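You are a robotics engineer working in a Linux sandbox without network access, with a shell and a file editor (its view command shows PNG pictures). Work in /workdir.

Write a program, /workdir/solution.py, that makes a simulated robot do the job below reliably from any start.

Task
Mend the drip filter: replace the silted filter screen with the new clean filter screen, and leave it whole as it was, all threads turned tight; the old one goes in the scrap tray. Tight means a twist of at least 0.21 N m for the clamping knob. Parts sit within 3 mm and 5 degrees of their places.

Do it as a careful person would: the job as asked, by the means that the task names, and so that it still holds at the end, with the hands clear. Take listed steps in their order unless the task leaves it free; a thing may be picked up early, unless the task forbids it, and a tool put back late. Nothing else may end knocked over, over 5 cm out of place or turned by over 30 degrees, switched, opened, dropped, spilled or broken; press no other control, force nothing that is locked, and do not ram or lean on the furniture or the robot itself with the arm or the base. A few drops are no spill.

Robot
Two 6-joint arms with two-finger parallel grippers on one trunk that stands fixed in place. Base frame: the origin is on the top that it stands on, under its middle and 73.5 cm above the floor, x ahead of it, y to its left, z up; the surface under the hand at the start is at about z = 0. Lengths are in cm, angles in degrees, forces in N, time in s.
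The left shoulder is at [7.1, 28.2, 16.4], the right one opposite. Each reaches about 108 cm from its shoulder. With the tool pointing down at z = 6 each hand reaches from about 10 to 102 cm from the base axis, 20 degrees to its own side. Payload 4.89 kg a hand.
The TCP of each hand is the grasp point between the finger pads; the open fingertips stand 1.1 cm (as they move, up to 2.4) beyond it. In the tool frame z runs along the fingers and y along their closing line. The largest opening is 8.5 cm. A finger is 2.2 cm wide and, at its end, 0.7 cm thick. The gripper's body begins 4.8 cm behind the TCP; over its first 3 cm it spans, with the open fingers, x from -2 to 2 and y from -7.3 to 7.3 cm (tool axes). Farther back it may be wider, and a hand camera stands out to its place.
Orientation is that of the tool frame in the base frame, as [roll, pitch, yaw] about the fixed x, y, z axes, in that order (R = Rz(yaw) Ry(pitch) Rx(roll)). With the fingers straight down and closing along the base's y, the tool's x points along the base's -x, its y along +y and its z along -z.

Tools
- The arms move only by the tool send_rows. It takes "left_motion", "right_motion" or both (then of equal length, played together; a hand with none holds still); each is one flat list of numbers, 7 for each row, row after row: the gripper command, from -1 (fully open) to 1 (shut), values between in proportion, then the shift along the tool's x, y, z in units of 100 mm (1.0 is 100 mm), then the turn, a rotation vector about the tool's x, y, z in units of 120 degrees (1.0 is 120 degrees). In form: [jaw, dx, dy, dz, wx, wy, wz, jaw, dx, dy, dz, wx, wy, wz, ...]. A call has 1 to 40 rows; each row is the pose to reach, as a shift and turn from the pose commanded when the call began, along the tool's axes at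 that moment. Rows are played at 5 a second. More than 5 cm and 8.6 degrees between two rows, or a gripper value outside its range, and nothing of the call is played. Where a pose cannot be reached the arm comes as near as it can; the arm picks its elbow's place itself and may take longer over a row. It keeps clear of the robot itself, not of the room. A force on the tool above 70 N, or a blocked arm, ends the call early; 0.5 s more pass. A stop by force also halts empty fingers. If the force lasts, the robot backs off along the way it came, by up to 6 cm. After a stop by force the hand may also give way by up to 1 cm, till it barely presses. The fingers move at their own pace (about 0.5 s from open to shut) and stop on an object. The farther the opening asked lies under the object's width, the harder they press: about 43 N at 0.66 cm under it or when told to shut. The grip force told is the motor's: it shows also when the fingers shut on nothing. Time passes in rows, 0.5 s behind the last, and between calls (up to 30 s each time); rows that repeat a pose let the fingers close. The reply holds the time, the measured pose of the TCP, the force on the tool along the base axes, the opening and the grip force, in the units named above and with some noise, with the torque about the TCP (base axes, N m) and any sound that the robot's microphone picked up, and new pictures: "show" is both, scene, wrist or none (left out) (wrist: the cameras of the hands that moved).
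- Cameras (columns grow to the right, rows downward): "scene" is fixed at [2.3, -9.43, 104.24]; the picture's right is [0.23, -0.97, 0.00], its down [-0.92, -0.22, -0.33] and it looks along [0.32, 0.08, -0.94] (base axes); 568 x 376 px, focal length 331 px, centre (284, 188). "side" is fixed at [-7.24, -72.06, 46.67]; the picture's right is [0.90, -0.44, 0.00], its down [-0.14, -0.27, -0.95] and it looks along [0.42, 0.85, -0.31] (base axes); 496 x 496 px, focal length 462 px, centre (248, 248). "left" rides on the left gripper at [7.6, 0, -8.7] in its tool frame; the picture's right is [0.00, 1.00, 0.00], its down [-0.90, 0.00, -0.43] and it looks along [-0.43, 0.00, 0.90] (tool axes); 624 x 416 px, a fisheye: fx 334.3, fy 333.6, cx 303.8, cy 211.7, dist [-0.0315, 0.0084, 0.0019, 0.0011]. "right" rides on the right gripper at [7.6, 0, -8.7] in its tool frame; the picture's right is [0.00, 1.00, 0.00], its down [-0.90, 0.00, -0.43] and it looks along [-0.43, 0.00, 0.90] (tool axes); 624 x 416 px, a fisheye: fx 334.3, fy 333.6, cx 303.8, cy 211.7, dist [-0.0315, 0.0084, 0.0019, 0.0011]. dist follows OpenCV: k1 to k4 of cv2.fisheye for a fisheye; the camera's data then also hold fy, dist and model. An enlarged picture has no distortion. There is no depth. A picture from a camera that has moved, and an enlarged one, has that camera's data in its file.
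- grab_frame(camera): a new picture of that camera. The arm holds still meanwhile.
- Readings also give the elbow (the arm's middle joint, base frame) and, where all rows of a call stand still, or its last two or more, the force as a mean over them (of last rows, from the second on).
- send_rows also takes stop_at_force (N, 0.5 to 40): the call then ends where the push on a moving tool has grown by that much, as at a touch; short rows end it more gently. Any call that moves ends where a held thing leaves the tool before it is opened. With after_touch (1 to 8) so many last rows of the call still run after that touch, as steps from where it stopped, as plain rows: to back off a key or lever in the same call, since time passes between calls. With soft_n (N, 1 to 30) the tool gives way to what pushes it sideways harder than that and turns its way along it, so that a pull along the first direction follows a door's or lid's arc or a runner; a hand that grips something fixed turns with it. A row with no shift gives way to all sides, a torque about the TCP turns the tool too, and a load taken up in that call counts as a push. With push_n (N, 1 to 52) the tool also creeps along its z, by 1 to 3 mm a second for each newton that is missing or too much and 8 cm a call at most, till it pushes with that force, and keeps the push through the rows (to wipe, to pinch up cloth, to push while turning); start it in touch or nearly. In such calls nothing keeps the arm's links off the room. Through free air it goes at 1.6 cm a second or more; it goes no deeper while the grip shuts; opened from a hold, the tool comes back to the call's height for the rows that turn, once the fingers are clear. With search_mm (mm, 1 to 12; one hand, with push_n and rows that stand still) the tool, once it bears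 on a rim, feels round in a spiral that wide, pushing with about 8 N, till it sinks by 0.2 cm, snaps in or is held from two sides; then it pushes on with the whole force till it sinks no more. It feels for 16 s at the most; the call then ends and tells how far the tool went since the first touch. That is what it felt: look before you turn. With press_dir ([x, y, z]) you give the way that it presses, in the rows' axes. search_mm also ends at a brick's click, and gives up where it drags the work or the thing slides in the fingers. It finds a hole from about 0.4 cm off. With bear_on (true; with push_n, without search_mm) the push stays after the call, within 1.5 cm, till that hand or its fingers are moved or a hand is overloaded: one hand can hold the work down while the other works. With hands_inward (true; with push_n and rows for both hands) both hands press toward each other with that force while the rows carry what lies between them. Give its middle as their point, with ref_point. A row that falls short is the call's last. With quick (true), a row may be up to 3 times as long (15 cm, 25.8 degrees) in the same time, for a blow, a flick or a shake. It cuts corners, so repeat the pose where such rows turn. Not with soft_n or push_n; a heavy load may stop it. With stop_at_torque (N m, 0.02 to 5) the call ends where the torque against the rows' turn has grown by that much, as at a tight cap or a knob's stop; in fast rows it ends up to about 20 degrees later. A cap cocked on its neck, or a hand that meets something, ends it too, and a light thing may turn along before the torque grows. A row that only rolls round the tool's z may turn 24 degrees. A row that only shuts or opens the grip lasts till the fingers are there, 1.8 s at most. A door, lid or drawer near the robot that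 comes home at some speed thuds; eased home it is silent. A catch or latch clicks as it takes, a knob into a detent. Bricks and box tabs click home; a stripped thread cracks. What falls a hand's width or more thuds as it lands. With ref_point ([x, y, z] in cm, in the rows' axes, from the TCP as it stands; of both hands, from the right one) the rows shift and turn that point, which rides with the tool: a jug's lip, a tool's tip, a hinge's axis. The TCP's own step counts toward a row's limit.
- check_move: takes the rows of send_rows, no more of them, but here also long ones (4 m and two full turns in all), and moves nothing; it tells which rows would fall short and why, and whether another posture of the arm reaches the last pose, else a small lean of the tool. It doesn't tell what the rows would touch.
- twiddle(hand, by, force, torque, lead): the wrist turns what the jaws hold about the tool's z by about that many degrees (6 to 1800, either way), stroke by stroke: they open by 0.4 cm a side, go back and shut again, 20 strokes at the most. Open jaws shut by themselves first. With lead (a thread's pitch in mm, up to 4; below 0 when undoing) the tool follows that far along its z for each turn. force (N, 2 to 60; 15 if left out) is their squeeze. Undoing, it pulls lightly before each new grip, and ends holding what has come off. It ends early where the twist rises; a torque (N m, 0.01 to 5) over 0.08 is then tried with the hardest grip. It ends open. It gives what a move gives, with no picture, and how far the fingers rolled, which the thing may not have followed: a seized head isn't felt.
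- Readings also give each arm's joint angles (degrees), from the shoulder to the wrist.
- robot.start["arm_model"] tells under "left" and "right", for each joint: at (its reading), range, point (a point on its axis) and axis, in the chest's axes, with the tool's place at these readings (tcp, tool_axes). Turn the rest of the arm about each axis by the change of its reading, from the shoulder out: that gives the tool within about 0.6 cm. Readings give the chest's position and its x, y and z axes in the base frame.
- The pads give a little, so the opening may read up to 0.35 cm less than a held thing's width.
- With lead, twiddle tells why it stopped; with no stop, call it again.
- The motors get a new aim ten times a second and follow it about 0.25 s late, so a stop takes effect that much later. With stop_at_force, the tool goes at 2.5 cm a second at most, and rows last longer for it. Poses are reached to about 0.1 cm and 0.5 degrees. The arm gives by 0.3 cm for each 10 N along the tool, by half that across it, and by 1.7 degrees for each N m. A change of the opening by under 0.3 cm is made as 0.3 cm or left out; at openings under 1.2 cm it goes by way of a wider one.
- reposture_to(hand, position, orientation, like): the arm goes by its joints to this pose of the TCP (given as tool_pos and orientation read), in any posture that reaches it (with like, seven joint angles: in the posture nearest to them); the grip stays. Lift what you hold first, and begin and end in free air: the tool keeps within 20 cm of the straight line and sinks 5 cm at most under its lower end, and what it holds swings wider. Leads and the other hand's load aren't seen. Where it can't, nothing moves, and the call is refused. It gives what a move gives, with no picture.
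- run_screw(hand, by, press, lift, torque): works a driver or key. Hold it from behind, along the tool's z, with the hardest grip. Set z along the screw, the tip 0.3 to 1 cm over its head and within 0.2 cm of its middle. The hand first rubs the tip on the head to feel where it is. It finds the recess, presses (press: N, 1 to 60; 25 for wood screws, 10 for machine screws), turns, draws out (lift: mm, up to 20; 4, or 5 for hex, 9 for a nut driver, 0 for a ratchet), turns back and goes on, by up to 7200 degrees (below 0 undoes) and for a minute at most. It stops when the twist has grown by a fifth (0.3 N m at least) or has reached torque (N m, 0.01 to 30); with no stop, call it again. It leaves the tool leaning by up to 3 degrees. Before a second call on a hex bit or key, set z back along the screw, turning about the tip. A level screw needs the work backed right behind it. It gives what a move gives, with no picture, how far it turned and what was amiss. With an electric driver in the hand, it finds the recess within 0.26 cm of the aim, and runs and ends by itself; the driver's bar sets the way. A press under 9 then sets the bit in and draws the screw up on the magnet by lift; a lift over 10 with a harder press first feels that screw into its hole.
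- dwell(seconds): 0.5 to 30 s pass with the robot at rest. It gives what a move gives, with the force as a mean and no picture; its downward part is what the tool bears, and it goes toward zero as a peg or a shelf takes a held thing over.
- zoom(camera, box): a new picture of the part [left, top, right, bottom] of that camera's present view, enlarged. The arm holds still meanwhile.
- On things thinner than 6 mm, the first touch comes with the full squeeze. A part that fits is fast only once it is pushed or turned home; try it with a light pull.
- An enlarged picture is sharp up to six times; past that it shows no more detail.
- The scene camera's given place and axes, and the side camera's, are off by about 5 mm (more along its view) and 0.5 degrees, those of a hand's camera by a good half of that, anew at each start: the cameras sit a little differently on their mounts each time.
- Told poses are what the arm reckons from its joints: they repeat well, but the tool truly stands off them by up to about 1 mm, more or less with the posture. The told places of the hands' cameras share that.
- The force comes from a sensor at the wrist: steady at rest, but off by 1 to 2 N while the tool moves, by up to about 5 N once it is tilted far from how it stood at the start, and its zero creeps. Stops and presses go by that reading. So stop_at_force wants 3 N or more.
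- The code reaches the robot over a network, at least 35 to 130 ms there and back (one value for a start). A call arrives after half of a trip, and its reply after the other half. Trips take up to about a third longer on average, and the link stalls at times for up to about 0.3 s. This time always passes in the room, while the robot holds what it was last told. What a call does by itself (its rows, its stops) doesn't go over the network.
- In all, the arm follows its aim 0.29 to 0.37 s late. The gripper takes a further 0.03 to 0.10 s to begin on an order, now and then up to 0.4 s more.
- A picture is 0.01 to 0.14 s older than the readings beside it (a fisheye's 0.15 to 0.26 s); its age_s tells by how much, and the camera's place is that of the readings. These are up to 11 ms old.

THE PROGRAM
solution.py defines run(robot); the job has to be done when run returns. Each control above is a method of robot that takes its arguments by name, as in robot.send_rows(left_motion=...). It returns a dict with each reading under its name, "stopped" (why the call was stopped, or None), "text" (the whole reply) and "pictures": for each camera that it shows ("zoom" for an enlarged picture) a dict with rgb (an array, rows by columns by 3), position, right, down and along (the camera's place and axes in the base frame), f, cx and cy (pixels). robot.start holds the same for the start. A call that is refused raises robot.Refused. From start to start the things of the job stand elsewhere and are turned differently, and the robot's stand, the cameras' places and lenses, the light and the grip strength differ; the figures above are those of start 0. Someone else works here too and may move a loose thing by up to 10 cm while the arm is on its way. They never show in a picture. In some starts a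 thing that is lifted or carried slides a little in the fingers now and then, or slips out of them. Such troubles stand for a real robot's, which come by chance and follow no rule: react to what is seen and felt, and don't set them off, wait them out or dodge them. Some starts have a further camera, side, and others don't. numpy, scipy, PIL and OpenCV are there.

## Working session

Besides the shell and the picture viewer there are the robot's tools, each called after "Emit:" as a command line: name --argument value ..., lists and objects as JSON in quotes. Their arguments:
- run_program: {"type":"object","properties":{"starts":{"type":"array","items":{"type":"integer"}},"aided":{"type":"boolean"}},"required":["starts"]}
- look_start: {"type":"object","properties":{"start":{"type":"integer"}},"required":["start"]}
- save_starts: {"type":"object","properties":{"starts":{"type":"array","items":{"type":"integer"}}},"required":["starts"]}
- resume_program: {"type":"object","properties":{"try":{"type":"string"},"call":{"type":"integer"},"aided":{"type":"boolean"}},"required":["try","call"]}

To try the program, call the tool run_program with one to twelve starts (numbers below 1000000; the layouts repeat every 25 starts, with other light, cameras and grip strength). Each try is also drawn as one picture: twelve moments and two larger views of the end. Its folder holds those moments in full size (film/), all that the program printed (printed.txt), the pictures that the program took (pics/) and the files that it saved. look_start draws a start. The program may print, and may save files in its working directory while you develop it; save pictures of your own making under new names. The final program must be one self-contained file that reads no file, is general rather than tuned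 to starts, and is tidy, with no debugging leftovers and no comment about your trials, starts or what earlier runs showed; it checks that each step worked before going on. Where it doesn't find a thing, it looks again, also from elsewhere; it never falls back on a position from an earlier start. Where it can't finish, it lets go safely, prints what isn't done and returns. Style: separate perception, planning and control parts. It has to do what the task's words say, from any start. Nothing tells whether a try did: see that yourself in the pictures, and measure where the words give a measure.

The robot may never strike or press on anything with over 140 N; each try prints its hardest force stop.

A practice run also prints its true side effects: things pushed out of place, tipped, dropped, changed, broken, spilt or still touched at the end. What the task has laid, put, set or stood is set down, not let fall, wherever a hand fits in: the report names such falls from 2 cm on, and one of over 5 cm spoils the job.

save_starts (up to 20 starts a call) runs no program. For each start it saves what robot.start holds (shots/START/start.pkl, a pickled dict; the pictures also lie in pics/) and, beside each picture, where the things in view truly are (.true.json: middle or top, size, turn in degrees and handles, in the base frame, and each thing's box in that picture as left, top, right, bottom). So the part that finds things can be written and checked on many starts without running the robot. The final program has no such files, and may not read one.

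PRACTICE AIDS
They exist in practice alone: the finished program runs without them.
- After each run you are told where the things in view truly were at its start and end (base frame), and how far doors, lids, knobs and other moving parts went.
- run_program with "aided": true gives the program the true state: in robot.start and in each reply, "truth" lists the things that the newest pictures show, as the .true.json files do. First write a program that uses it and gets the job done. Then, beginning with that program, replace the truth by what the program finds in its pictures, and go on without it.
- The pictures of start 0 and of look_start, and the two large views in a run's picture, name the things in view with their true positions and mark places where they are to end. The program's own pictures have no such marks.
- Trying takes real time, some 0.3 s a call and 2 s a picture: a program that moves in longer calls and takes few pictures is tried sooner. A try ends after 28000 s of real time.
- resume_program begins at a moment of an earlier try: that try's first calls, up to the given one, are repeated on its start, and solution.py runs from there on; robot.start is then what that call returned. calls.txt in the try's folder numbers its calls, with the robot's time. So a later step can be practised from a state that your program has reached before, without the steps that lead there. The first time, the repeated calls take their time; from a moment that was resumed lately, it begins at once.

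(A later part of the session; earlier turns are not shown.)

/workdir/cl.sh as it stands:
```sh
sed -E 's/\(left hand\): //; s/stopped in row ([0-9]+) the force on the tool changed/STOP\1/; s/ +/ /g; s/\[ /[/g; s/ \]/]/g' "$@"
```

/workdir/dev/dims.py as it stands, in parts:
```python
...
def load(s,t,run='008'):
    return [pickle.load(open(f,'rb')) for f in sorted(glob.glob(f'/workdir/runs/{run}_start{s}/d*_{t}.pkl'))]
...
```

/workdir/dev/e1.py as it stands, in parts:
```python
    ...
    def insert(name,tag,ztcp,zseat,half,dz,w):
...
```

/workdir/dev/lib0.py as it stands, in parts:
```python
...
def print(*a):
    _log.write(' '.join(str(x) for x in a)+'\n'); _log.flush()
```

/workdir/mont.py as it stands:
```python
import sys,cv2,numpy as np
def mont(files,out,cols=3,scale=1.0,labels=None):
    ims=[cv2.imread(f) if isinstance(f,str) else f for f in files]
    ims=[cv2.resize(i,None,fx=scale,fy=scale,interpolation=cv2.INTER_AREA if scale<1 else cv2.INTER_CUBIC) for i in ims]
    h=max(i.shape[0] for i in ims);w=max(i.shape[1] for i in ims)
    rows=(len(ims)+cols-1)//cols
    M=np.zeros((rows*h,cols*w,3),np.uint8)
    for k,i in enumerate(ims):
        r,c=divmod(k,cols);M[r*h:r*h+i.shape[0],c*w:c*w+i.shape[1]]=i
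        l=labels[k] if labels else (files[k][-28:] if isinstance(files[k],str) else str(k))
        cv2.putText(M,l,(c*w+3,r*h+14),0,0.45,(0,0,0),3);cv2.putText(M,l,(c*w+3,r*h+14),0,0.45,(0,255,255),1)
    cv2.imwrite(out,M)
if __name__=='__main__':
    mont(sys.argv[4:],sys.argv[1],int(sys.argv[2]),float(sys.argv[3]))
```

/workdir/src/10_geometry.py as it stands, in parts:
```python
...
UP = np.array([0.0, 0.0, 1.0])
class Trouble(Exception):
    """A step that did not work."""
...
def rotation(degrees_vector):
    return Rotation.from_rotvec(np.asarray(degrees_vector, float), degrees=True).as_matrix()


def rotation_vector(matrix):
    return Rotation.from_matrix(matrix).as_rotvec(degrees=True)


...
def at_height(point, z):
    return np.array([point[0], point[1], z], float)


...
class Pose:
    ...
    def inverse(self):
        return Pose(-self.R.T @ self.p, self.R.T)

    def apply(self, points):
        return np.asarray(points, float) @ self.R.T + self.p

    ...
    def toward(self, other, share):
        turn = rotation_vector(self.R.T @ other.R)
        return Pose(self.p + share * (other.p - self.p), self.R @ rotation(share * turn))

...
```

View /workdir/start0/pics/000_scene.png

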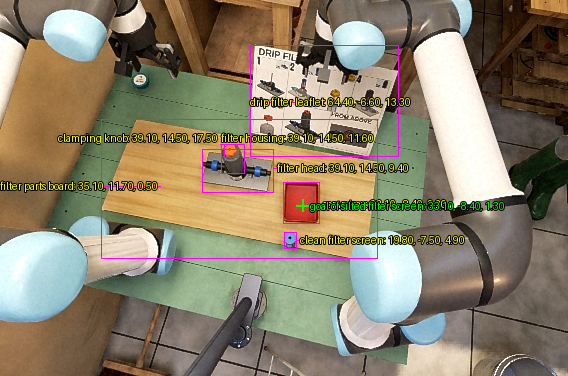

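```bash
cd /workdir; ls runs/008_start18 | head -70; ls runs/008_start18/film; ls shots/0 shots/0/pics; cat shots/0/pics/*scene*.true.json | head -80; python3 -c "
import pickle
s=pickle.load(open('shots/0/start.pkl','rb'))
print(s.keys()); import pprint; pprint.pprint(s['arm_model']); print(s['text'])
"
```

```text
calls.txt
d001_cal.pkl
d002_cal.pkl
d003_cal.pkl
d004_cal.pkl
d005_cal.pkl
d006_hand_knob.pkl
d007_rod_housing.pkl
d008_on_housing.pkl
d009_hand_housing.pkl
d010_rod_cone.pkl
d011_on_cone.pkl
d012_hand_cone.pkl
d013_rod_silted.pkl
d014_on_silted.pkl
d015_hand_silted.pkl
d016_rod_bare.pkl
d017_tray.pkl
d018_table_screen.pkl
d019_rod_for_screen.pkl
d020_hand_screen2.pkl
d021_on2_screen.pkl
d022_table_cone.pkl
d023_rod_for_cone.pkl
d024_hand_cone2.pkl
d025_on2_cone.pkl
d026_table_housing.pkl
d027_rod_for_housing.pkl
d028_hand_housing2.pkl
d029_on2_housing.pkl
d030_table_knob.pkl
d031_rod_for_knob.pkl
d032_hand_knob2.pkl
film
film.png
log.txt
pics
printed.txt
solution.py
00_0s.png
01_24s.png
02_44s.png
03_72s.png
04_89s.png
05_113s.png
06_135s.png
07_173s.png
08_206s.png
09_258s.png
10_304s.png
11_362s.png
shots/0:
pics
start.pkl

shots/0/pics:
000_left.json
000_left.png
000_left.true.json
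000_right.json
000_right.png
000_right.true.json
000_scene.json
000_scene.png
000_scene.true.json
000_side.json
000_side.png
000_side.true.json
{"time_s": 0.0, "things": [{"name": "filter head", "centre": [39.1, 14.5, 9.4], "size": [22.8, 11.0, 17.0], "yaw": -86.0, "tilt": 0, "foot_top_z": [0.9, 17.9], "box": [202, 149, 273, 192]}, {"name": "clean filter screen", "centre": [19.8, -7.5, 4.9], "size": [3.3, 3.3, 8.0], "yaw": 162.0, "tilt": 0, "foot_top_z": [0.9, 8.9], "box": [284, 232, 296, 248]}, {"name": "filter housing", "centre": [39.1, 14.5, 11.6], "size": [5.5, 5.5, 10.3], "yaw": -86.0, "tilt": 0, "foot_top_z": [6.4, 16.7], "box": [221, 144, 244, 173]}, {"name": "clamping knob", "centre": [39.1, 14.5, 17.5], "size": [3.2, 3.2, 1.6], "yaw": -86.0, "tilt": 0, "foot_top_z": [16.7, 18.3], "box": [224, 144, 237, 157]}, {"name": "filter scrap", "top": [33.1, -8.4, 1.3], "size": [12.4, 10.4], "yaw": 10.0}, {"name": "drip filter leaflet", "centre": [64.4, -6.6, 13.3], "size": [42.0, 19.3, 26.5], "yaw": -90.0, "tilt": 0, "foot_top_z": [0.0, 26.5], "box": [250, 45, 398, 156]}, {"name": "scrap tray", "centre": [33.1, -8.4, 2.2], "size": [13.0, 11.0, 2.5], "yaw": 10.0, "tilt": 0, "foot_top_z": [0.9, 3.4], "box": [283, 182, 319, 223]}, {"name": "filter parts board", "centre": [35.1, 11.7, 0.5], "size": [86.0, 34.0, 0.9], "yaw": -88.0, "tilt": 0, "foot_top_z": [0.0, 0.9], "box": [101, 119, 377, 258]}]}dict_keys(['stopped', 'text', 'clock', 'left_tool_pos', 'left_orientation', 'left_contact_force', 'left_moment', 'left_gripper_width', 'left_finger_force', 'left_joint angles', 'left_elbow', 'right_tool_pos', 'right_orientation', 'right_contact_force', 'right_moment', 'right_gripper_width', 'right_finger_force', 'right_joint angles', 'right_elbow', 'chest position', 'chest axes', 'pictures',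 'arm_model'])
{'left': {'at': [-4.53, -12.9, 0.0, 94.81, 81.91, 89.97, -4.51],
          'axis': [[0.0, 0.0, -1.0],
                   [-0.079, 0.9969, 0.0],
                   [0.0, 0.0, 0.0],
                   [-0.079, 0.9969, 0.0],
                   [0.079, -0.9969, 0.0],
                   [0.9969, 0.079, 0.0001],
                   [-0.0001, 0.0005, 1.0]],
          'point': [[6.0, 42.0, 0.0],
                    [7.09, 28.24, 0.0],
                    [7.09, 28.24, 0.0],
                    [-3.4, 40.55, 41.43],
                    [35.28, 43.62, 46.95],
                    [36.29, 30.96, 46.95],
                    [46.26, 31.75, 36.95]],
          'range': [[-170.0, 170.0],
                    [-95.0, 112.0],
                    [0.0, 0.0],
                    [2.0, 164.0],
                    [-66.0, 273.0],
                    [-170.0, 170.0],
                    [-175.0, 175.0]],
          'slides': [False, False, False, False, False, False, False],
          'tcp': [46.26, 31.74, 22.74],
          'tool_axes': [[-1.0, -0.0004, -0.0001],
                        [-0.0004, 1.0, -0.0005],
                        [0.0001, -0.0005, -1.0]]},
 'right': {'at': [21.7, 12.99, 0.0, 72.13, 85.16, 89.99, 21.7],
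           'axis': [[0.0, 0.0, 1.0],
                    [-0.3697, 0.9291, 0.0],
                    [0.0, 0.0, 0.0],
                    [-0.3697, 0.9291, 0.0],
                    [0.3697, -0.9291, 0.0],
                    [-0.9291, -0.3697, -0.0007],
                    [0.0006, 0.0004, -1.0]],
           'point': [[6.0, -42.0, 0.0],
                     [0.9, -29.18, 0.0],
                     [0.9, -29.18, 0.0],
                     [14.62, -37.82, 41.42],
                     [50.91, -23.38, 44.75],
                     [46.21, -11.58, 44.75],
                     [55.51, -7.87, 34.76]],
           'range': [[-170.0, 170.0],
                     [-95.0, 112.0],
                     [0.0, 0.0],
                     [2.0, 164.0],
                     [-66.0, 273.0],
                     [-170.0, 170.0],
                     [-175.0, 175.0]],
           'slides': [False, False, False, False, False, False, False],
           'tcp': [55.52, -7.87, 20.56],
           'tool_axes': [[-1.0, 0.0, -0.0006],
                         [0.0, 1.0, 0.0004],
                         [0.0006, 0.0004, -1.0]]}}
clock: 0.0
left_tool_pos: [46.26, 31.72, 39.14]
left_orientation: [180.0, 0.0, 180.0]
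left_contact_force: [0.0, 0.0, 0.0]
left_moment: [0.0, 0.0, 0.0]
left_gripper_width: 8.51
left_finger_force: 0.0
left_joint angles: [-4.5, -12.9, 0.0, 94.8, 81.9, 90.0, -4.5]
left_elbow: [-3.4, 40.62, 57.8]
right_tool_pos: [55.52, -7.87, 36.93]
right_orientation: [180.0, 0.0, -180.0]
right_contact_force: [0.0, 0.0, 0.0]
right_moment: [0.0, 0.0, 0.0]
right_gripper_width: 8.51
right_finger_force: 0.0
right_joint angles: [21.7, 13.0, 0.0, 72.1, 85.2, 90.0, 21.7]
right_elbow: [14.6, -37.8, 57.8]
chest position: [-0.0, 0.0, 16.41]
chest axes: [[1.0, 0.0, 0.0], [0.0, 1.0, 0.0], [0.0, 0.0, 1.0]]
```

```bash
cd /workdir; cat > dev/show.py <<'E'
import sys,glob,pickle,cv2
sys.path.insert(0,'/workdir')
from mont import mont
fs=sorted(glob.glob(sys.argv[2]))
ims=[cv2.cvtColor(pickle.load(open(f,'rb'))['pic']['rgb'],cv2.COLOR_RGB2BGR) for f in fs]
mont(ims,sys.argv[1],int(sys.argv[3]),float(sys.argv[4]),[f.split('/')[-1][:-4] for f in fs])
E
python3 dev/show.py v/a.png 'runs/008_start2/d*.pkl' 8 0.36; python3 mont.py v/b.png 3 0.9 shots/{0,3,6,9,12,15}/pics/000_left.png
```

```text
(no output)
```

View /workdir/v/a.png

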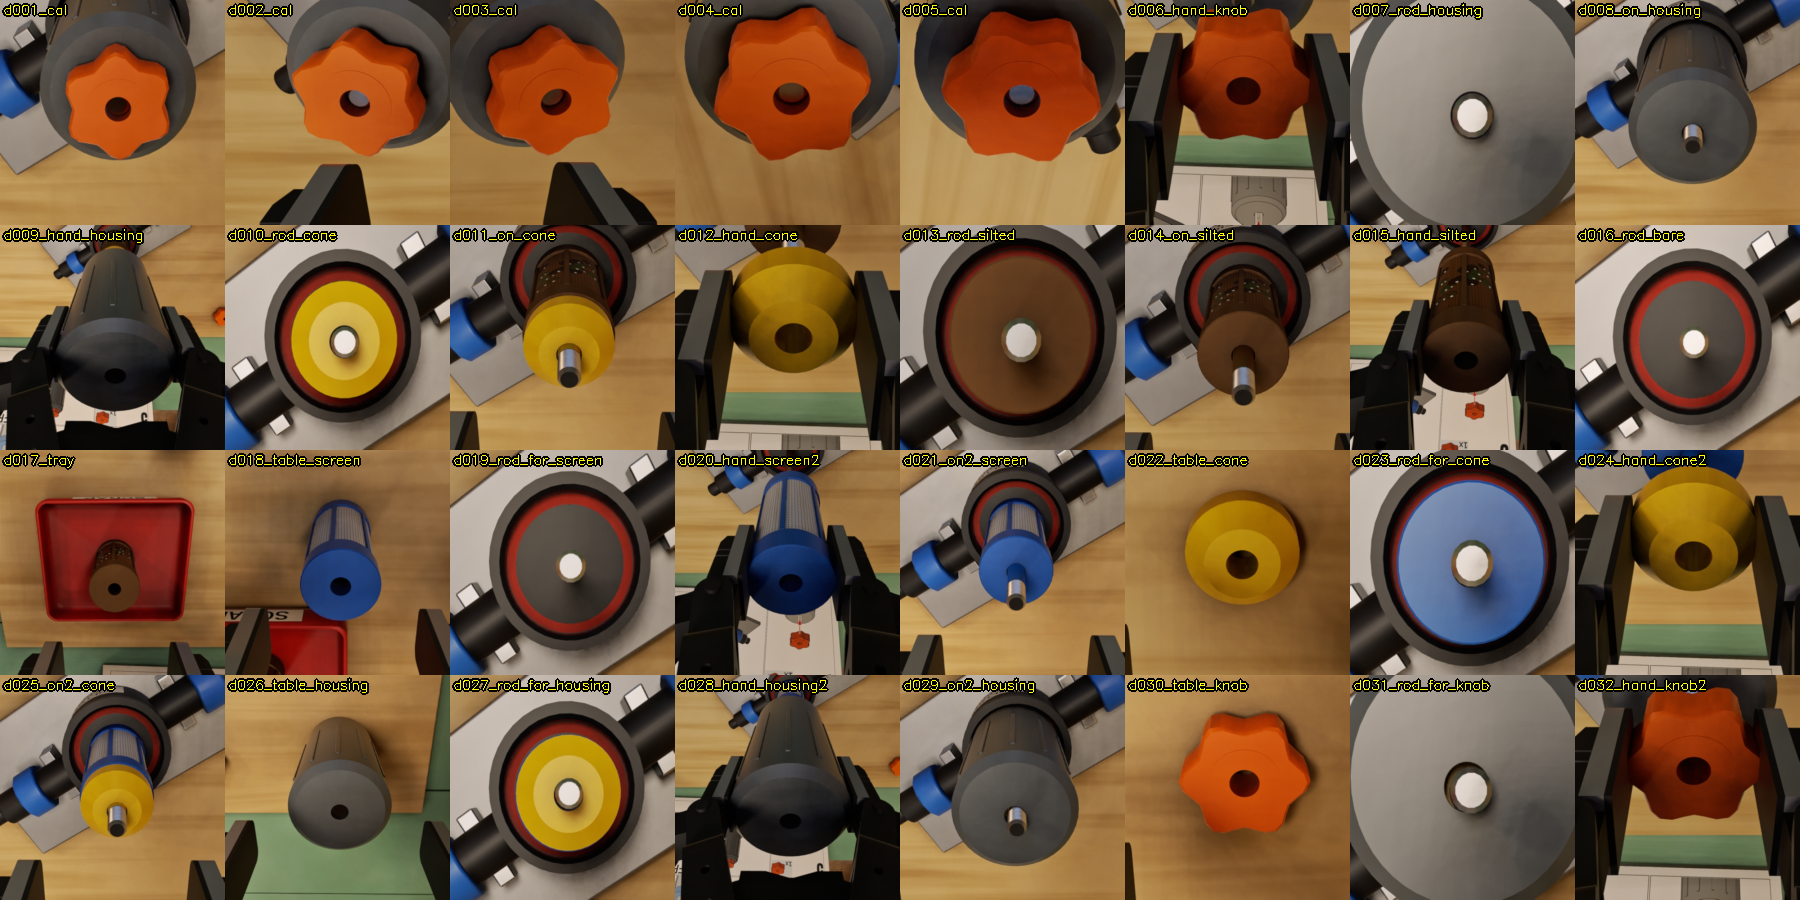

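View /workdir/v/b.png

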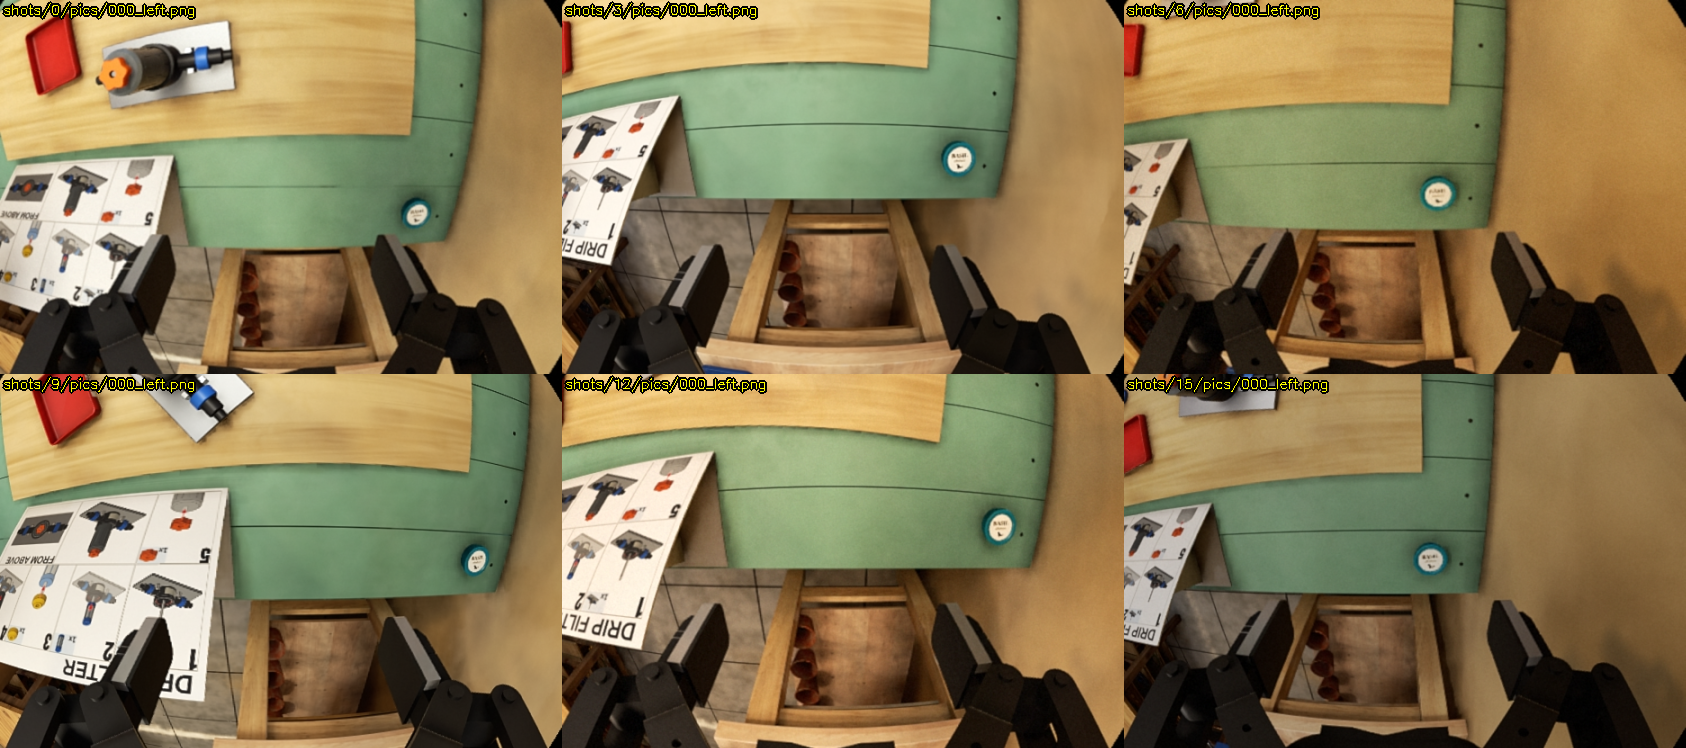

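```bash
cd /workdir; bash cl.sh runs/008_start2/log.txt | cut -c1-150 | grep -v truth | head -100
```

```text
at knob t 19.9 [28.28 11.93 19.31] e [-0.02 0.03 0.01] [0. 0.1 0.2] w 4.64 g 0.0 F [0. 0.1 0.] M [-0.02 0.01 0.01] 
[32.5, -16.0, 0.0, 126.5, 110.3, 90.0, -114.3]
lobes t 21.2 [28.31 11.86 19.36] e [0.01 -0.04 0.06] [-0.1 0. 0.] w 3.16 g 33.8 F [4.5 -5.2 -0.3] M [0.19 0.22 -0.08] 
15 t 25.3 [28.32 11.85 19.37] e [0.02 -0.05 0.07] [-0.1 -0. -0.2] w 3.36 g 33.3 F [1.6 -1.5 -0.1] M [0.01 -0.1 -0.01] 
30 t 29.2 [28.34 11.84 19.29] e [0.04 -0.06 -0.01] [-0.2 0. 0.] w 3.39 g 33.1 F [3. -4.8 -0.1] M [0.01 0.08 0.02] 
grip t 33.3 [28.28 11.86 19.29] e [-0.02 -0.04 -0.01] [-0.3 0.1 0.] w 3.16 g 33.9 F [2.3 -5.2 0.2] M [0.17 0.21 0.] 
turned t 36.8 [28.29 11.98 19.41] e [-0.01 0.08 0.01] [0.1 0.3 -10.] w 3.16 g 33.9 F [-0.1 0.1 0.4] M [-0.04 0.28 -0.02] 
grip t 43.0 [28.31 11.89 19.4] e [0.01 -0.01 -0.] [-0.2 0.1 -10.1] w 3.39 g 33.3 F [-0.7 -4.3 -0.3] M [0.05 0.02 0.02] 
turned t 46.5 [28.34 11.94 19.51] e [0.04 0.04 0.] [-0. 0.1 -9.9] w 3.36 g 33.3 F [0. -0.6 -0.2] M [0.04 0.05 -0.02] 
grip t 53.0 [28.33 11.91 19.48] e [0.03 0.01 -0.03] [-0.2 0.2 -9.8] w 3.39 g 33.4 F [-0.8 -3.9 0.9] M [0.04 0.01 -0.01] 
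turned t 56.5 [28.34 11.95 19.61] e [0.04 0.05 -0.] [0.1 0.1 -9.9] w 3.39 g 33.6 F [-0.3 -0.1 0.] M [-0.02 -0.02 -0.02] 
grip t 62.5 [28.35 11.93 19.6] e [0.05 0.03 -0.01] [-0.1 0. -10.2] w 3.16 g 33.9 F [0. -0.1 0.3] M [0. -0.01 0.] 
turned t 66.0 [28.35 11.9 19.71] e [0.05 0. -0.01] [0.1 0.1 -10.1] w 3.16 g 33.7 F [0.1 -0.1 -0.1] M [0. 0.03 -0.01] 
grip t 72.5 [28.35 11.9 19.71] e [0.05 0. -0.01] [-0. -0.1 -10.1] w 3.36 g 33.4 F [-0.1 0.2 0.] M [-0.02 -0.02 -0.01] 
turned t 76.0 [28.36 11.9 19.82] e [0.06 0. 0.] [-0.1 0.1 -10.1] w 3.36 g 33.4 F [0.2 -0.3 -0.1] M [0.04 0.01 -0.03] 
grip t 82.5 [28.39 11.91 19.81] e [0.09 0.01 -0.01] [0.3 0.1 -10.1] w 3.39 g 33.7 F [4.5 -2.1 -0.1] M [0.19 0.08 0.03] 
turned t 86.0 [28.4 11.91 19.92] e [0.1 0.01 -0.] [-0. -0.4 -9.9] w 3.39 g 34.0 F [2.7 -5.1 -0.1] M [0.01 -0.24 -0.02] 
pull t 87.3 [28.37 11.9 19.91] e [0. 0. 0.] [0. 0. 0.] w 3.39 g 34.2 F [-0.6 -0.5 -0.3] M [0.02 0.01 0.02] STOP4 
grip t 94.6 [28.3 11.92 19.92] e [0. 0.02 -0.] [-0.1 0.5 -0.5] w 3.16 g 33.4 F [3.1 -0.8 0.8] M [0.02 0.04 0.01] 
turned t 98.1 [28.27 11.93 20.03] e [-0.03 0.03 0.] [-0.1 0.5 -0.2] w 3.16 g 33.9 F [4.5 -1.7 0.1] M [0. 0.09 -0.03] 
pull t 99.4 [28.27 11.93 20.03] e [0. 0. 0.] [0. 0. 0.] w 3.16 g 34.0 F [0. 0. 0.] M [0.01 0.04 0.03] STOP3 
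grip t 106.8 [28.28 11.9 20.07] e [-0.02 0. 0.04] [0. 0.1 -0.2] w 3.36 g 33.0 F [0.4 0. 0.5] M [0.01 0.05 -0.01] 
turned t 110.3 [28.32 11.92 20.11] e [0.02 0.02 -0.02] [-0. 0.1 0.1] w 3.36 g 33.4 F [0.1 -0.1 -0.3] M [0.02 0.01 0.01] 
pull t 112.0 [28.3 11.93 20.6] e [0. 0.03 -0.03] [-0.1 0.1 0.] w 3.36 g 33.8 F [0.2 0. -0.6] M [0.01 0.04 0.] 
inhand knob t 116.2 [28.25 11.91 24.04] e [-0.05 0.01 0.04] [-0.1 0.1 0.2] w 3.36 g 33.9 F [0.3 -0.2 -0.2] M [0.02 0.04 -0.01] 
put t 123.0 [43.98 33.05 3.52] e [0. 0. 0.] [0. 0. 0.] w 3.36 g 33.4 F [0.4 -0.1 0.6] M [0.02 0.01 0.] STOP5 
housing t 133.3 [28.22 11.98 14.56] e [-0.08 0.08 -0.04] [0. -0.1 -0.1] w 5.6 g 33.7 F [0.3 -0.1 0.2] M [0.02 0.03 0.] 
inhand housing t 136.0 [28.13 11.92 27.43] e [-0.17 0.02 -0.07] [0. -0.1 -0.1] w 5.6 g 33.7 F [0.4 -0.2 -0.9] M [0.04 0.05 -0.02] 
put t 143.7 [43.07 44.97 9.04] e [0. 0. 0.] [0. 0. 0.] w 5.6 g 33.3 F [0.7 0. 0.7] M [0.02 0.06 0.] STOP6 
cone t 153.5 [28.21 11.9 16.86] e [-0.09 0. -0.04] [0. -0.1 0.] w 3.31 g 33.9 F [0.4 -0.3 0.2] M [0.04 0.06 0.01] 
inhand cone t 155.2 [28.16 11.95 21.96] e [-0.14 0.05 -0.04] [0. -0.1 0.] w 3.31 g 34.2 F [0.3 0. -0.2] M [0. 0.05 0.] 
put t 162.2 [30.97 37.97 3.35] e [0. 0. 0.] [0. 0. 0.] w 3.31 g 33.9 F [0.8 0.1 1.2] M [-0.03 0.08 0.01] STOP5 
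silted t 171.3 [28.25 11.92 13.84] e [-0.05 0.02 -0.06] [0. 0. 0.] w 3.51 g 33.7 F [0.3 -0.2 1.1] M [0.04 0.04 0.] 
inhand silted t 174.0 [28.27 11.94 26.92] e [-0.03 0.04 -0.08] [0. 0. 0.] w 3.51 g 33.3 F [0.7 -0.3 -0.7] M [0.05 0.09 -0.02] 
put t 181.7 [39.9 -21.26 8.7] e [0. 0. 0.] [0. 0. 0.] w 3.51 g 33.6 F [0.2 -0.3 0.5] M [0.05 0.03 0.] STOP6 
pick screen t 192.6 [28.69 -15.12 8.45] e [-0.01 0.08 0.05] [0. 0. 0.] w 3.51 g 33.4 F [0.4 -0.1 0.4] M [0.02 0.05 0.] 
inhand screen2 t 198.2 [28.41 11.95 26.1] e [0.11 0.05 0.1] [0. 0. 0.] w 3.51 g 34.0 F [0.5 -0.3 -0.1] M [0.05 0.07 0.] 
enter t 200.1 [28.35 11.89 25.3] e [0. 0. 0.] [0. 0. 0.] w 3.51 g 33.8 F [-0.2 0. -0.3] M [-0.02 0.05 0.] STOP5 
search t 212.8 [28.33 11.88 17.23] e [0. 0. 0.] [0. 0. 0.] w 3.51 g 33.2 F [-3.2 0.8 0.6] M [0.04 0.06 0.02] 
clock: 212.8 | left_tool_pos: [28.33, 11.88, 17.23] | left_orientation: [-179.9, 0.0, -179.9] | left_contact_force: [-3.2, 0.8, 0.6] | left_mean force
seat 13.90 t 215.2 [28.33 11.92 14.] e [0. 0. 0.] [0. 0. 0.] w 3.51 g 33.5 F [0.3 -0.1 1.2] M [-0.02 0.05 0.01] STOP8 
pick cone t 228.1 [31.09 37.87 3.5] e [0.09 -0.03 0.1] [0. 0. 0.] w 3.31 g 33.3 F [0.2 -0.2 0.6] M [0.02 0.04 0.] 
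inhand cone2 t 233.5 [28.35 11.93 21.03] e [0.05 0.03 0.03] [0. 0. 0.] w 3.31 g 33.2 F [0.6 -0.3 0.1] M [0.04 0.08 0.] 
enter t 235.8 [28.33 11.93 19.2] e [0.03 0.03 0.] [0. 0. 0.] w 3.31 g 33.2 F [0.3 -0.1 0.6] M [0.02 0.03 0.01] 
seat 16.90 t 237.8 [28.37 11.94 16.99] e [0. 0. 0.] [0. 0. 0.] w 3.31 g 33.9 F [0.1 -0.2 1.5] M [0.01 0. 0.01] STOP6 
pick housing t 250.0 [43.24 44.87 9.17] e [0.04 -0.03 0.07] [0.1 0. 0.] w 5.6 g 33.8 F [0. -0.6 0.7] M [0.07 0. 0.01] 
inhand housing2 t 255.8 [28.28 11.84 27.04] e [-0.02 -0.06 0.04] [0.1 0. 0.] w 5.6 g 33.7 F [0.8 -0.5 -0.6] M [0.08 0.12 0.01] 
over t 260.6 [28.27 11.85 17.02] e [-0.03 -0.05 0.02] [0.1 0. 0.] w 5.6 g 34.1 F [0.5 -0.5 0.3] M [0.08 0.06 0.01] 
seat 14.6 t 263.3 [28.31 11.83 14.71] e [0. 0. 0.] [0. 0. 0.] w 5.6 g 33.6 F [0.4 -0.4 1.] M [0.02 0. 0.01] STOP10
pick knob t 274.9 [43.91 33.01 3.42] e [0.01 0.01 -0.03] [0. 0. 0.] w 3.36 g 33.9 F [0.5 -0.4 1.] M [0.05 0.08 0.] 
inhand knob2 t 280.1 [28.27 11.94 21.02] e [-0.03 0.04 -0.03] [0. 0. 0.] w 3.36 g 33.4 F [0.5 -0.6 0.7] M [0.09 0.08 0.] 
enter t 282.0 [28.3 11.92 19.99] e [0. 0. 0.] [0. 0. 0.] w 3.36 g 33.6 F [0.2 -0.6 1.3] M [0.12 0.01 0.] STOP6 
on thread t 286.6 [28.31 11.88 19.99] e [0. 0. 0.] [0. 0. 0.] w 3.36 g 33.5 F [0.7 -0.2 1.1] M [0.01 0.07 0.02] STOP5 
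turned t 291.2 [28.35 11.91 19.87] e [0.04 0.03 0.08] [0.1 0.1 -0.2] w 3.36 g 33.8 F [0.1 -0.2 4.] M [0.04 0.05 0.03] 
turned t 301.5 [28.3 11.92 19.73] e [-0.01 0.04 0.05] [0.1 0.2 -0.1] w 3.16 g 33.1 F [0.5 -0.2 0.7] M [0.06 0.1 0.03] 
turned t 311.9 [28.3 11.93 19.6] e [-0.01 0.05 0.02] [0.1 0.1 0.] w 3.39 g 33.8 F [0.5 -0.1 1.] M [0.03 0.1 0.03] 
turned t 321.6 [28.31 11.9 19.53] e [-0. 0.02 0.06] [0. 0. 0.1] w 3.39 g 33.3 F [0.7 -0.2 0.8] M [0.05 0.11 0.02] 
turned t 331.8 [28.32 11.92 19.41] e [0.01 0.04 0.04] [0.1 0.1 0.] w 3.16 g 33.6 F [0.6 0. 1.] M [0.02 0.09 0.03] 
turned t 341.4 [28.33 11.92 19.3] e [0.02 0.04 0.03] [0.2 0.1 -0.1] w 3.39 g 33.9 F [-0.4 0.3 1.9] M [-0.04 0.04 0.05] 
turned t 351.2 [28.35 11.93 19.27] e [0.04 0.05 0.11] [0. 0.1 -0.1] w 3.39 g 33.7 F [1.5 -1.4 0.9] M [0.11 0.15 -0.02] 
turned t 359.4 [28.32 11.91 19.22] e [0. 0. 0.] [0. 0. 0.] w 3.16 g 33.4 F [3.2 -0.5 1.3] M [-0.16 0.36 -0.14] stopped in row 5 the torque grew by the
clock: 359.4 | left_tool_pos: [28.32, 11.91, 19.22] | left_orientation: [-179.9, 0.0, -120.0] | left_contact_force: [3.2, -0.5, 1.3] | left_moment: [-
regrip t 363.6 [28.32 11.9 19.21] e [0. -0.01 -0.01] [0. 0.1 0.4] w 3.39 g 33.8 F [0.8 0.9 2.5] M [0.14 0.1 0.01] 
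tight t 365.0 [28.32 11.9 19.21] e [0. -0.01 -0.01] [0. 0.1 0.6] w 3.39 g 33.1 F [0.6 -0.7 1.1] M [0.24 -0.03 0.01] 
tight t 366.2 [28.32 11.9 19.2] e [0. -0.01 -0.02] [0.1 0.1 0.7] w 3.36 g 32.8 F [0.3 -0.2 1.4] M [-0.08 0.22 0.23] 
tight t 367.6 [28.32 11.9 19.21] e [0. -0.01 -0.01] [0.2 0. 0.5] w 3.31 g 30.7 F [0. -0.8 0.9] M [-0.03 0.12 0.01] 
tight t 368.9 [28.31 11.89 19.21] e [-0.01 -0.02 -0.01] [0.2 0. 0.4] w 3.25 g 28.6 F [0.1 -1.2 0.9] M [-0.02 0.15 -0.06] 
tight t 370.2 [28.31 11.88 19.21] e [-0.01 -0.03 -0.01] [0.3 0. 0.8] w 3.16 g 27.4 F [-0.4 -1.3 1.] M [0.11 -0.02 0.15] 
tight t 371.5 [28.31 11.88 19.21] e [-0.01 -0.03 -0.01] [0.2 -0. 1.] w 3.16 g 28.0 F [0.4 -0.7 0.5] M [0.17 -0.15 0.26] 
tight t 372.9 [28.3 11.89 19.21] e [-0.02 -0.02 -0.01] [0.1 -0. 1.1] w 3.16 g 27.0 F [-1.5 0.1 1.8] M [-0.11 -0.06 0.37] 
 [('filter head', [28.3, 11.9, 9.4], -57.0, 0), ('clamping knob', [28.3, 11.9, 17.5], 131.0, 0)]
```

```bash
cd /workdir; cat tab.py; python3 - <<'E'
import json,numpy as np,pickle
for s in range(25):
    T={}
    import glob
    for f in glob.glob(f'shots/{s}/pics/*.true.json'):
        for t in json.load(open(f))['things']: T[t['name']]=t
    g=lambda n:(T[n].get('centre') or T[n]['top'])[:2]+[T[n]['yaw']] if n in T else None
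    st=pickle.load(open(f'shots/{s}/start.pkl','rb'))
    print(s,'head',g('filter head'),'scr',g('clean filter screen'),'tray',g('scrap tray'),'board',g('filter parts board'),'leaf',g('drip filter leaflet'),'L',np.round(st['left_tool_pos']),'R',np.round(st['right_tool_pos']),'side' in st['pictures'])
E
```

```text
import json,glob,pickle
for s in range(25):
    T={}
    for f in glob.glob(f'shots/{s}/pics/*.true.json'):
        for t in json.load(open(f))['things']: T[t['name']]=t
    d=pickle.load(open(f'shots/{s}/start.pkl','rb'))
    print('---',s,list(d['pictures']), d['left_tool_pos'],d['right_tool_pos'],d['left_orientation'],d['right_orientation'],d['chest position'], d['pictures']['scene']['position'])
    for n in sorted(T):
        t=T[n]; print('   ',n,t.get('centre',t.get('top')),t['size'],t['yaw'],t.get('foot_top_z'))
0 head [39.1, 14.5, -86.0] scr [19.8, -7.5, 162.0] tray [33.1, -8.4, 10.0] board [35.1, 11.7, -88.0] leaf [64.4, -6.6, -90.0] L [46. 32. 39.] R [56. -8. 37.] True
1 head [36.9, 17.5, -116.0] scr [22.7, -3.9, -148.0] tray [43.0, -19.8, -86.0] board [33.9, 10.6, -86.0] leaf [64.3, -6.8, -90.0] L [49. 47. 35.] R [47. -5. 40.] True
2 head [28.3, 11.9, -57.0] scr [28.7, -15.2, -167.0] tray [40.1, -21.2, -90.0] board None leaf [63.0, -1.9, -92.0] L [49. 28. 39.] R [ 53. -18.  38.] True
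3 head [26.5, 12.3, -94.0] scr [20.8, -11.0, -18.0] tray [39.6, -21.2, -91.0] board [33.3, 9.9, -91.0] leaf [64.5, -9.1, -89.0] L [58. 38. 39.] R [56. -8. 35.] True
4 head [36.3, 17.2, -104.0] scr [30.0, -2.9, 134.0] tray None board [32.7, 13.8, -89.0] leaf [63.1, -7.3, -90.0] L [44. 35. 43.] R [47.  1. 40.] True
5 head [34.2, 12.0, -64.0] scr [18.9, -15.8, -33.0] tray [42.2, -22.3, -89.0] board None leaf [64.9, -7.7, -90.0] L [51. 31. 42.] R [ 45. -16.  41.] True
6 head [25.3, 19.3, -96.0] scr [20.2, -9.0, -140.0] tray [32.3, -5.1, 74.0] board [32.6, 17.9, -91.0] leaf [63.7, -10.0, -91.0] L [51. 52. 39.] R [39.  2. 37.] True
7 head [31.8, 8.4, -124.0] scr [18.9, -13.4, -45.0] tray [35.2, -15.1, -99.0] board [33.2, 4.7, -89.0] leaf [62.8, -6.5, -90.0] L [50. 25. 35.] R [ 46. -13.  41.] True
8 head [33.7, 13.0, -106.0] scr [19.7, -8.0, 177.0] tray [39.4, -22.8, -91.0] board None leaf [64.1, -6.5, -92.0] L [55. 32. 34.] R [ 53. -18.  38.] True
9 head [35.6, 2.1, -140.0] scr [21.1, -16.3, 127.0] tray [36.4, -18.1, -159.0] board [34.4, 5.5, -88.0] leaf [64.3, -11.8, -90.0] L [54. 16. 37.] R [ 50. -25.  38.] True
10 head [34.8, 6.7, -63.0] scr [18.9, -9.1, -1.0] tray None board None leaf [60.0, -16.6, -92.0] L [45. 16. 43.] R [ 45. -14.  44.] True
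11 head [32.8, 14.3, -102.0] scr [24.4, -22.4, -159.0] tray [29.4, -7.5, 180.0] board [36.3, 5.8, -90.0] leaf [64.3, -6.8, -90.0] L [52. 31. 43.] R [ 46. -10.  40.] True
12 head [33.0, 11.6, -76.0] scr [19.0, -7.0, -29.0] tray [37.4, -25.5, -95.0] board None leaf [64.3, -6.8, -90.0] L [60. 32. 35.] R [ 54. -15.  35.] True
13 head [38.4, 8.5, -149.0] scr [21.1, -6.6, 153.0] tray [41.9, -27.4, -91.0] board None leaf [64.6, -9.3, -89.0] L [51. 32. 36.] R [ 45. -15.  42.] True
14 head [32.7, 17.8, -128.0] scr [29.6, -10.5, -13.0] tray [18.9, -5.7, -9.0] board [31.6, 14.4, -90.0] leaf [61.5, 3.0, -91.0] L [44. 35. 43.] R [39.  1. 36.] True
15 head [30.9, 22.2, -97.0] scr [25.2, -8.7, -47.0] tray [37.5, -6.2, 97.0] board None leaf [63.7, -4.9, -89.0] L [50. 53. 43.] R [ 65. -28.  27.] True
16 head [38.1, 7.8, -103.0] scr [22.3, -0.9, 12.0] tray [33.1, -19.6, 34.0] board None leaf [64.3, -6.8, -90.0] L [55. 35. 36.] R [ 53. -19.  37.] True
17 head [24.8, 21.8, -108.0] scr [15.2, -2.2, 124.0] tray [36.8, -18.5, -91.0] board [30.3, 12.6, -91.0] leaf [59.3, -11.8, -90.0] L [37. 53. 39.] R [39.  4. 35.] True
18 head [36.8, 5.6, -99.0] scr [24.1, -18.3, 93.0] tray [40.8, -24.5, -92.0] board None leaf [64.3, -6.8, -90.0] L [46. 13. 44.] R [ 48. -28.  42.] True
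19 head [35.5, 12.0, -149.0] scr [19.0, -12.8, 65.0] tray [39.1, -18.2, -91.0] board None leaf [63.9, -7.2, -89.0] L [52. 35. 42.] R [ 45. -14.  44.] True
20 head [34.3, 19.5, -101.0] scr [33.0, 0.5, 178.0] tray [41.5, -12.5, -88.0] board None leaf [63.8, -9.0, -92.0] L [46. 42. 41.] R [56. -3. 36.] True
21 head [34.6, 20.0, -53.0] scr [19.1, 3.5, 115.0] tray [40.1, -19.5, -92.0] board [34.1, 11.7, -92.0] leaf [64.3, -6.8, -90.0] L [51. 48. 35.] R [39.  1. 37.] True
22 head [38.0, 3.9, -90.0] scr [27.4, 5.6, 15.0] tray [41.6, -16.5, -89.0] board [34.2, 14.4, -89.0] leaf [63.9, -1.2, -91.0] L [51. 23. 39.] R [ 52. -20.  41.] True
23 head [36.9, 21.0, -43.0] scr [28.1, 3.4, -58.0] tray [41.9, -16.1, -89.0] board [34.3, 14.8, -89.0] leaf [64.3, -6.8, -90.0] L [55. 57. 35.] R [39.  1. 36.] True
24 head [30.9, 7.0, -94.0] scr [20.0, -5.6, 64.0] tray [42.6, -20.1, -89.0] board None leaf [64.3, -6.8, -90.0] L [49. 28. 44.] R [ 43. -19.  44.] True
```

```bash
cd /workdir; cat > src/50_arm.py <<'E'
# ======================================================================================
# Control: one arm
# ======================================================================================

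ROW_SHIFT, ROW_TURN, ROW_ROLL, MOST_ROWS = 4.0, 8.0, 22.0, 40
WIDEST = 8.5


class Slipped(Trouble):
    """The held part has left the fingers."""


class Arm:
    """Moves a hand through poses in the base frame and keeps its latest readings."""

    def __init__(self, robot, side):
        self.robot, self.side = robot, side
        self.linkage = Linkage(robot.start, side)
        self._read(robot.start)
        self.aim = self.pose
        self.opening = self.width

    def _read(self, reply):
        def reading(name):
            return np.array(reply[f"{self.side}_{name}"], float)

        R = Rotation.from_euler("xyz", reading("orientation"), degrees=True).as_matrix()
        self.pose = Pose(reading("tool_pos"), R)
        self.joints = reading("joint angles")
        self.width = float(reading("gripper_width"))
        self.force, self.moment = reading("contact_force"), reading("moment")

    def _play(self, steps, goal, **options):
        """Plays rows of (shift, turn) in the tool's axes; returns why they stopped, if they did."""
        jaw = 1 - 2 * self.opening / WIDEST
        rows = [float(x) for shift, turn in steps for x in (np.clip(jaw, -1, 1), *shift / 10, *turn / 120)]
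        reply = self.robot.send_rows(**{f"{self.side}_motion": rows}, **options)
        self._read(reply)
        stopped = reply["stopped"]
        self.aim = self.pose if stopped or "push_n" in options else goal
        if stopped and "left the tool" in stopped:
            raise Slipped("the part slipped out of the fingers")
        return stopped

    def _trim_aim(self):
        """In free air, a lasting gap between aim and pose means that the aim has drifted."""
        gap = self.pose.p - self.aim.p
        turn = rotation_vector(self.pose.R @ self.aim.R.T)
        self.aim = Pose(self.pose.p - np.clip(gap, -0.04, 0.04), rotation(-np.clip(turn, -0.15, 0.15)) @ self.pose.R)

    def _line(self, goal, pace, rest, **options):
        shift = self.aim.R.T @ (goal.p - self.aim.p)
        turn = rotation_vector(self.aim.R.T @ goal.R)
        count = int(max(np.linalg.norm(shift) / pace, np.linalg.norm(turn) / ROW_TURN)) + 1
        if count + rest > MOST_ROWS:
            halfway = self.aim.toward(goal, 0.5)
            return self._line(halfway, pace, 0, **options) or self._line(goal, pace, rest, **options)
        shares = [min(k / count, 1) for k in range(1, count + rest + 1)]
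        return self._play([(shift * s, turn * s) for s in shares], goal, **options)

    def move(self, goal, pace=ROW_SHIFT, rest=1):
        """Goes straight to a pose through free air."""
        stopped = self._line(goal, pace, rest)
        if not stopped and not self.is_at(goal, 0.3):
            stopped = self._line(goal, pace, 3)
        self._trim_aim()
        if stopped or not self.is_at(goal, 0.6):
            raise Trouble(f"the {self.side} hand did not get to {np.round(goal.p, 1)}: {stopped or 'it fell short'}")

    def settle(self, goal, pace=ROW_SHIFT):
        """Like move, but as exactly as the arm allows."""
        self.move(goal, pace, rest=2)
        for _ in range(2):
            if not self.is_at(goal, 0.07):
                self.move(goal, pace, rest=2)

    def is_at(self, goal, slack):
        turn = np.linalg.norm(rotation_vector(self.pose.R.T @ goal.R))
        return np.linalg.norm(self.pose.p - goal.p) < slack and turn < 6 * slack

    def feel(self, goal, force=4.0, pace=0.4):
        """Goes slowly toward a pose; returns whether a touch ended that early."""
        touched = self._line(goal, pace, 1, stop_at_force=force)
        if not touched and not self.is_at(goal, 0.6):
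            self._trim_aim()
            raise Trouble(f"the {self.side} hand fell short of {np.round(goal.p, 1)}")
        return bool(touched)

    def roll(self, degrees, to=None, pace=ROW_ROLL, **options):
        """Turns the hand about its own axis, clockwise seen from behind, on its way to a point."""
        to = self.aim.p if to is None else to
        shift = self.aim.R.T @ (to - self.aim.p)
        count = int(abs(degrees) / pace) + 1
        steps = [(shift * k / count, degrees * UP * k / count) for k in range(1, count + 1)]
        return self._play(steps, Pose(to, self.aim.R @ rotation(degrees * UP)), **options)

    def stand(self, rows=2, **options):
        return self._play([(np.zeros(3), np.zeros(3))] * rows, self.aim, **options)

    def open(self, width):
        self.opening = min(width, WIDEST)
        self.stand(1)

    def shut(self):
        self.opening = 0.0
        self.stand(2)

    def can_follow(self, poses):
        """Asks the robot whether it would get through these poses, its own body considered."""
        rows = []
        for pose in poses:
            step = self.aim.inverse() @ pose
            rows += [0.0, *step.p / 10, *rotation_vector(step.R) / 120]
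        return self.robot.check_move(**{f"{self.side}_motion": [float(x) for x in rows]})


E
cat > src/40_plan.py <<'E'
# ======================================================================================
# Planning: the arm's kinematics
# ======================================================================================


def pointing_down(yaw=0.0):
    """A tool orientation. At yaw 0 the camera is on the robot's side of the hand."""
    return rotation(yaw * UP) @ np.diag([-1.0, 1.0, -1.0])


class Linkage:
    """An arm's joints and links."""

    def __init__(self, start, side):
        model = start["arm_model"][side]
        chest = Pose(np.array(start["chest position"], float), np.array(start["chest axes"], float).T)
        self.at, self.range = np.array(model["at"], float), np.array(model["range"], float)
        self.points, self.axes = chest.apply(model["point"]), np.array(model["axis"], float) @ chest.R.T
        tool_axes = Rotation.from_matrix(np.array(model["tool_axes"], float).T).as_matrix()
        self.tool = chest @ Pose(np.array(model["tcp"], float), tool_axes)

    def forward(self, joints):
        """The tool's pose, and each joint's point and axis."""
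        moved, points, axes = Pose(np.zeros(3)), [], []
        turns = rotation(self.axes * (joints - self.at)[:, None])
        for point, axis, turn in zip(self.points, self.axes, turns):
            points.append(moved.apply(point))
            axes.append(moved.R @ axis)
            moved = moved @ Pose(point - turn @ point, turn)
        return moved @ self.tool, np.array(points), np.array(axes)

    def solve(self, goal, near):
        """Joint angles for a tool pose, in the posture of `near`; None if there are none."""
        joints = np.array(near, float)
        for _ in range(40):
            tool, points, axes = self.forward(joints)
            error = np.concatenate([goal.p - tool.p, 0.5 * rotation_vector(goal.R @ tool.R.T)])
            if np.linalg.norm(error) < 0.05:
                joints[6] = (joints[6] + 180) % 360 - 180
                room = np.minimum(joints - self.range[:, 0], self.range[:, 1] - joints)
                return joints if np.delete(room, 2).min() > 4 else None
            jacobian = np.concatenate([np.radians(np.cross(axes, tool.p - points)), 0.5 * axes], axis=1)
            step = jacobian @ np.linalg.solve(jacobian.T @ jacobian + 1e-3 * np.eye(6), error)
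            joints += step / max(1, np.abs(step).max() / 15)
        return None


E
cat > dev/devlog.py <<'E'
import pickle as _pk, builtins as _b
_log=open('log.txt','w')
def print(*a):
    _log.write(' '.join(str(x) for x in a)+'\n'); _log.flush()
_n=[0]
def save(tag,**kw):
    _n[0]+=1; _pk.dump(kw,open('d%03d_%s.pkl'%(_n[0],tag),'wb'))
def truth(r,name):
    for t in r.get('truth',[]):
        if t['name']==name: return t
def brief(r):
    return ' | '.join(l for l in r['text'].split('\n') if not any(k in l for k in ('right_','chest','elbow')))
E
cat > dev/e2.py <<'E'
CAM=Pose(np.array([7.6,0,-8.7]),np.array([[0,1,0],[-0.9,0,-0.43],[-0.43,0,0.9]]).T)
def run(robot):
    L=Arm(robot,'left');R=Arm(robot,'right')
    T={t['name']:t for t in robot.start['truth']}
    def shot(tag,cam='left'):
        r=robot.grab_frame(camera=cam); save(tag,pic=r['pictures'][cam],truth=r.get('truth'),pos=L.pose.p,R=L.pose.R)
        T.update({t['name']:t for t in r['truth']}); return r
    R.move(Pose(at_height(R.pose.p,max(45,R.pose.p[2])),R.pose.R))
    for p,y in (((45,-45,52),-25),((32,-70,58),-65),((19.3,-78,62),-90)):
        R.move(Pose(np.array(p,float),pointing_down(y))); print('R',R.pose.p,R.joints)
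    L.move(Pose(at_height(L.pose.p,42),L.pose.R))
    shot('scene','scene')
    Rt=rotation([0,25.5,0])@pointing_down()
    for c in ((40,5,52),(30,-12,48),(30,32,48)):
        g=Pose(np.array(c,float)-Rt@CAM.p,Rt); print('ik',np.round(L.linkage.solve(g,L.joints),1))
        L.move(g,rest=2); print('L',L.pose.p,L.joints,np.round(L.linkage.forward(L.joints)[0].p,2)); shot('survey')
    S=np.array(T['clean filter screen']['centre'])
    L.move(Pose(at_height(S,30),pointing_down())); L.open(5.2)
    for yaw in (0,-60,60):
        r=L.can_follow([Pose(at_height(S,30),pointing_down(yaw)),Pose(at_height(S,8.4),pointing_down(yaw)),Pose(at_height(S,3),pointing_down(yaw))]); print(yaw,{k:v for k,v in r.items() if k not in('truth','pictures')})
    r=L.can_follow([Pose(np.array([12,-25,30.]),pointing_down()),Pose(np.array([12,-30,8.]),pointing_down()),Pose(np.array([0,0,8.]),pointing_down())]); print({k:v for k,v in r.items() if k not in('truth','pictures')})
    try:
        L.settle(Pose(at_height(S,13),pointing_down())); print('over screen',S,L.pose.p,L.aim.p); shot('overscreen'); shot('scene2','scene')
    except Trouble as t: print(t)
    r=robot.dwell(seconds=1.0); print(r['text']); print(list(r))
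E
cat > build.sh <<'E'
#!/bin/bash
# usage: build.sh files... -> solution.py
cat "$@" > /workdir/solution.py; python3 -m py_compile /workdir/solution.py && wc -l /workdir/solution.py
E
chmod +x build.sh; ./build.sh src/10_geometry.py src/20_vision.py src/40_plan.py src/50_arm.py dev/devlog.py dev/e2.py
```

```text
547 /workdir/solution.py
```

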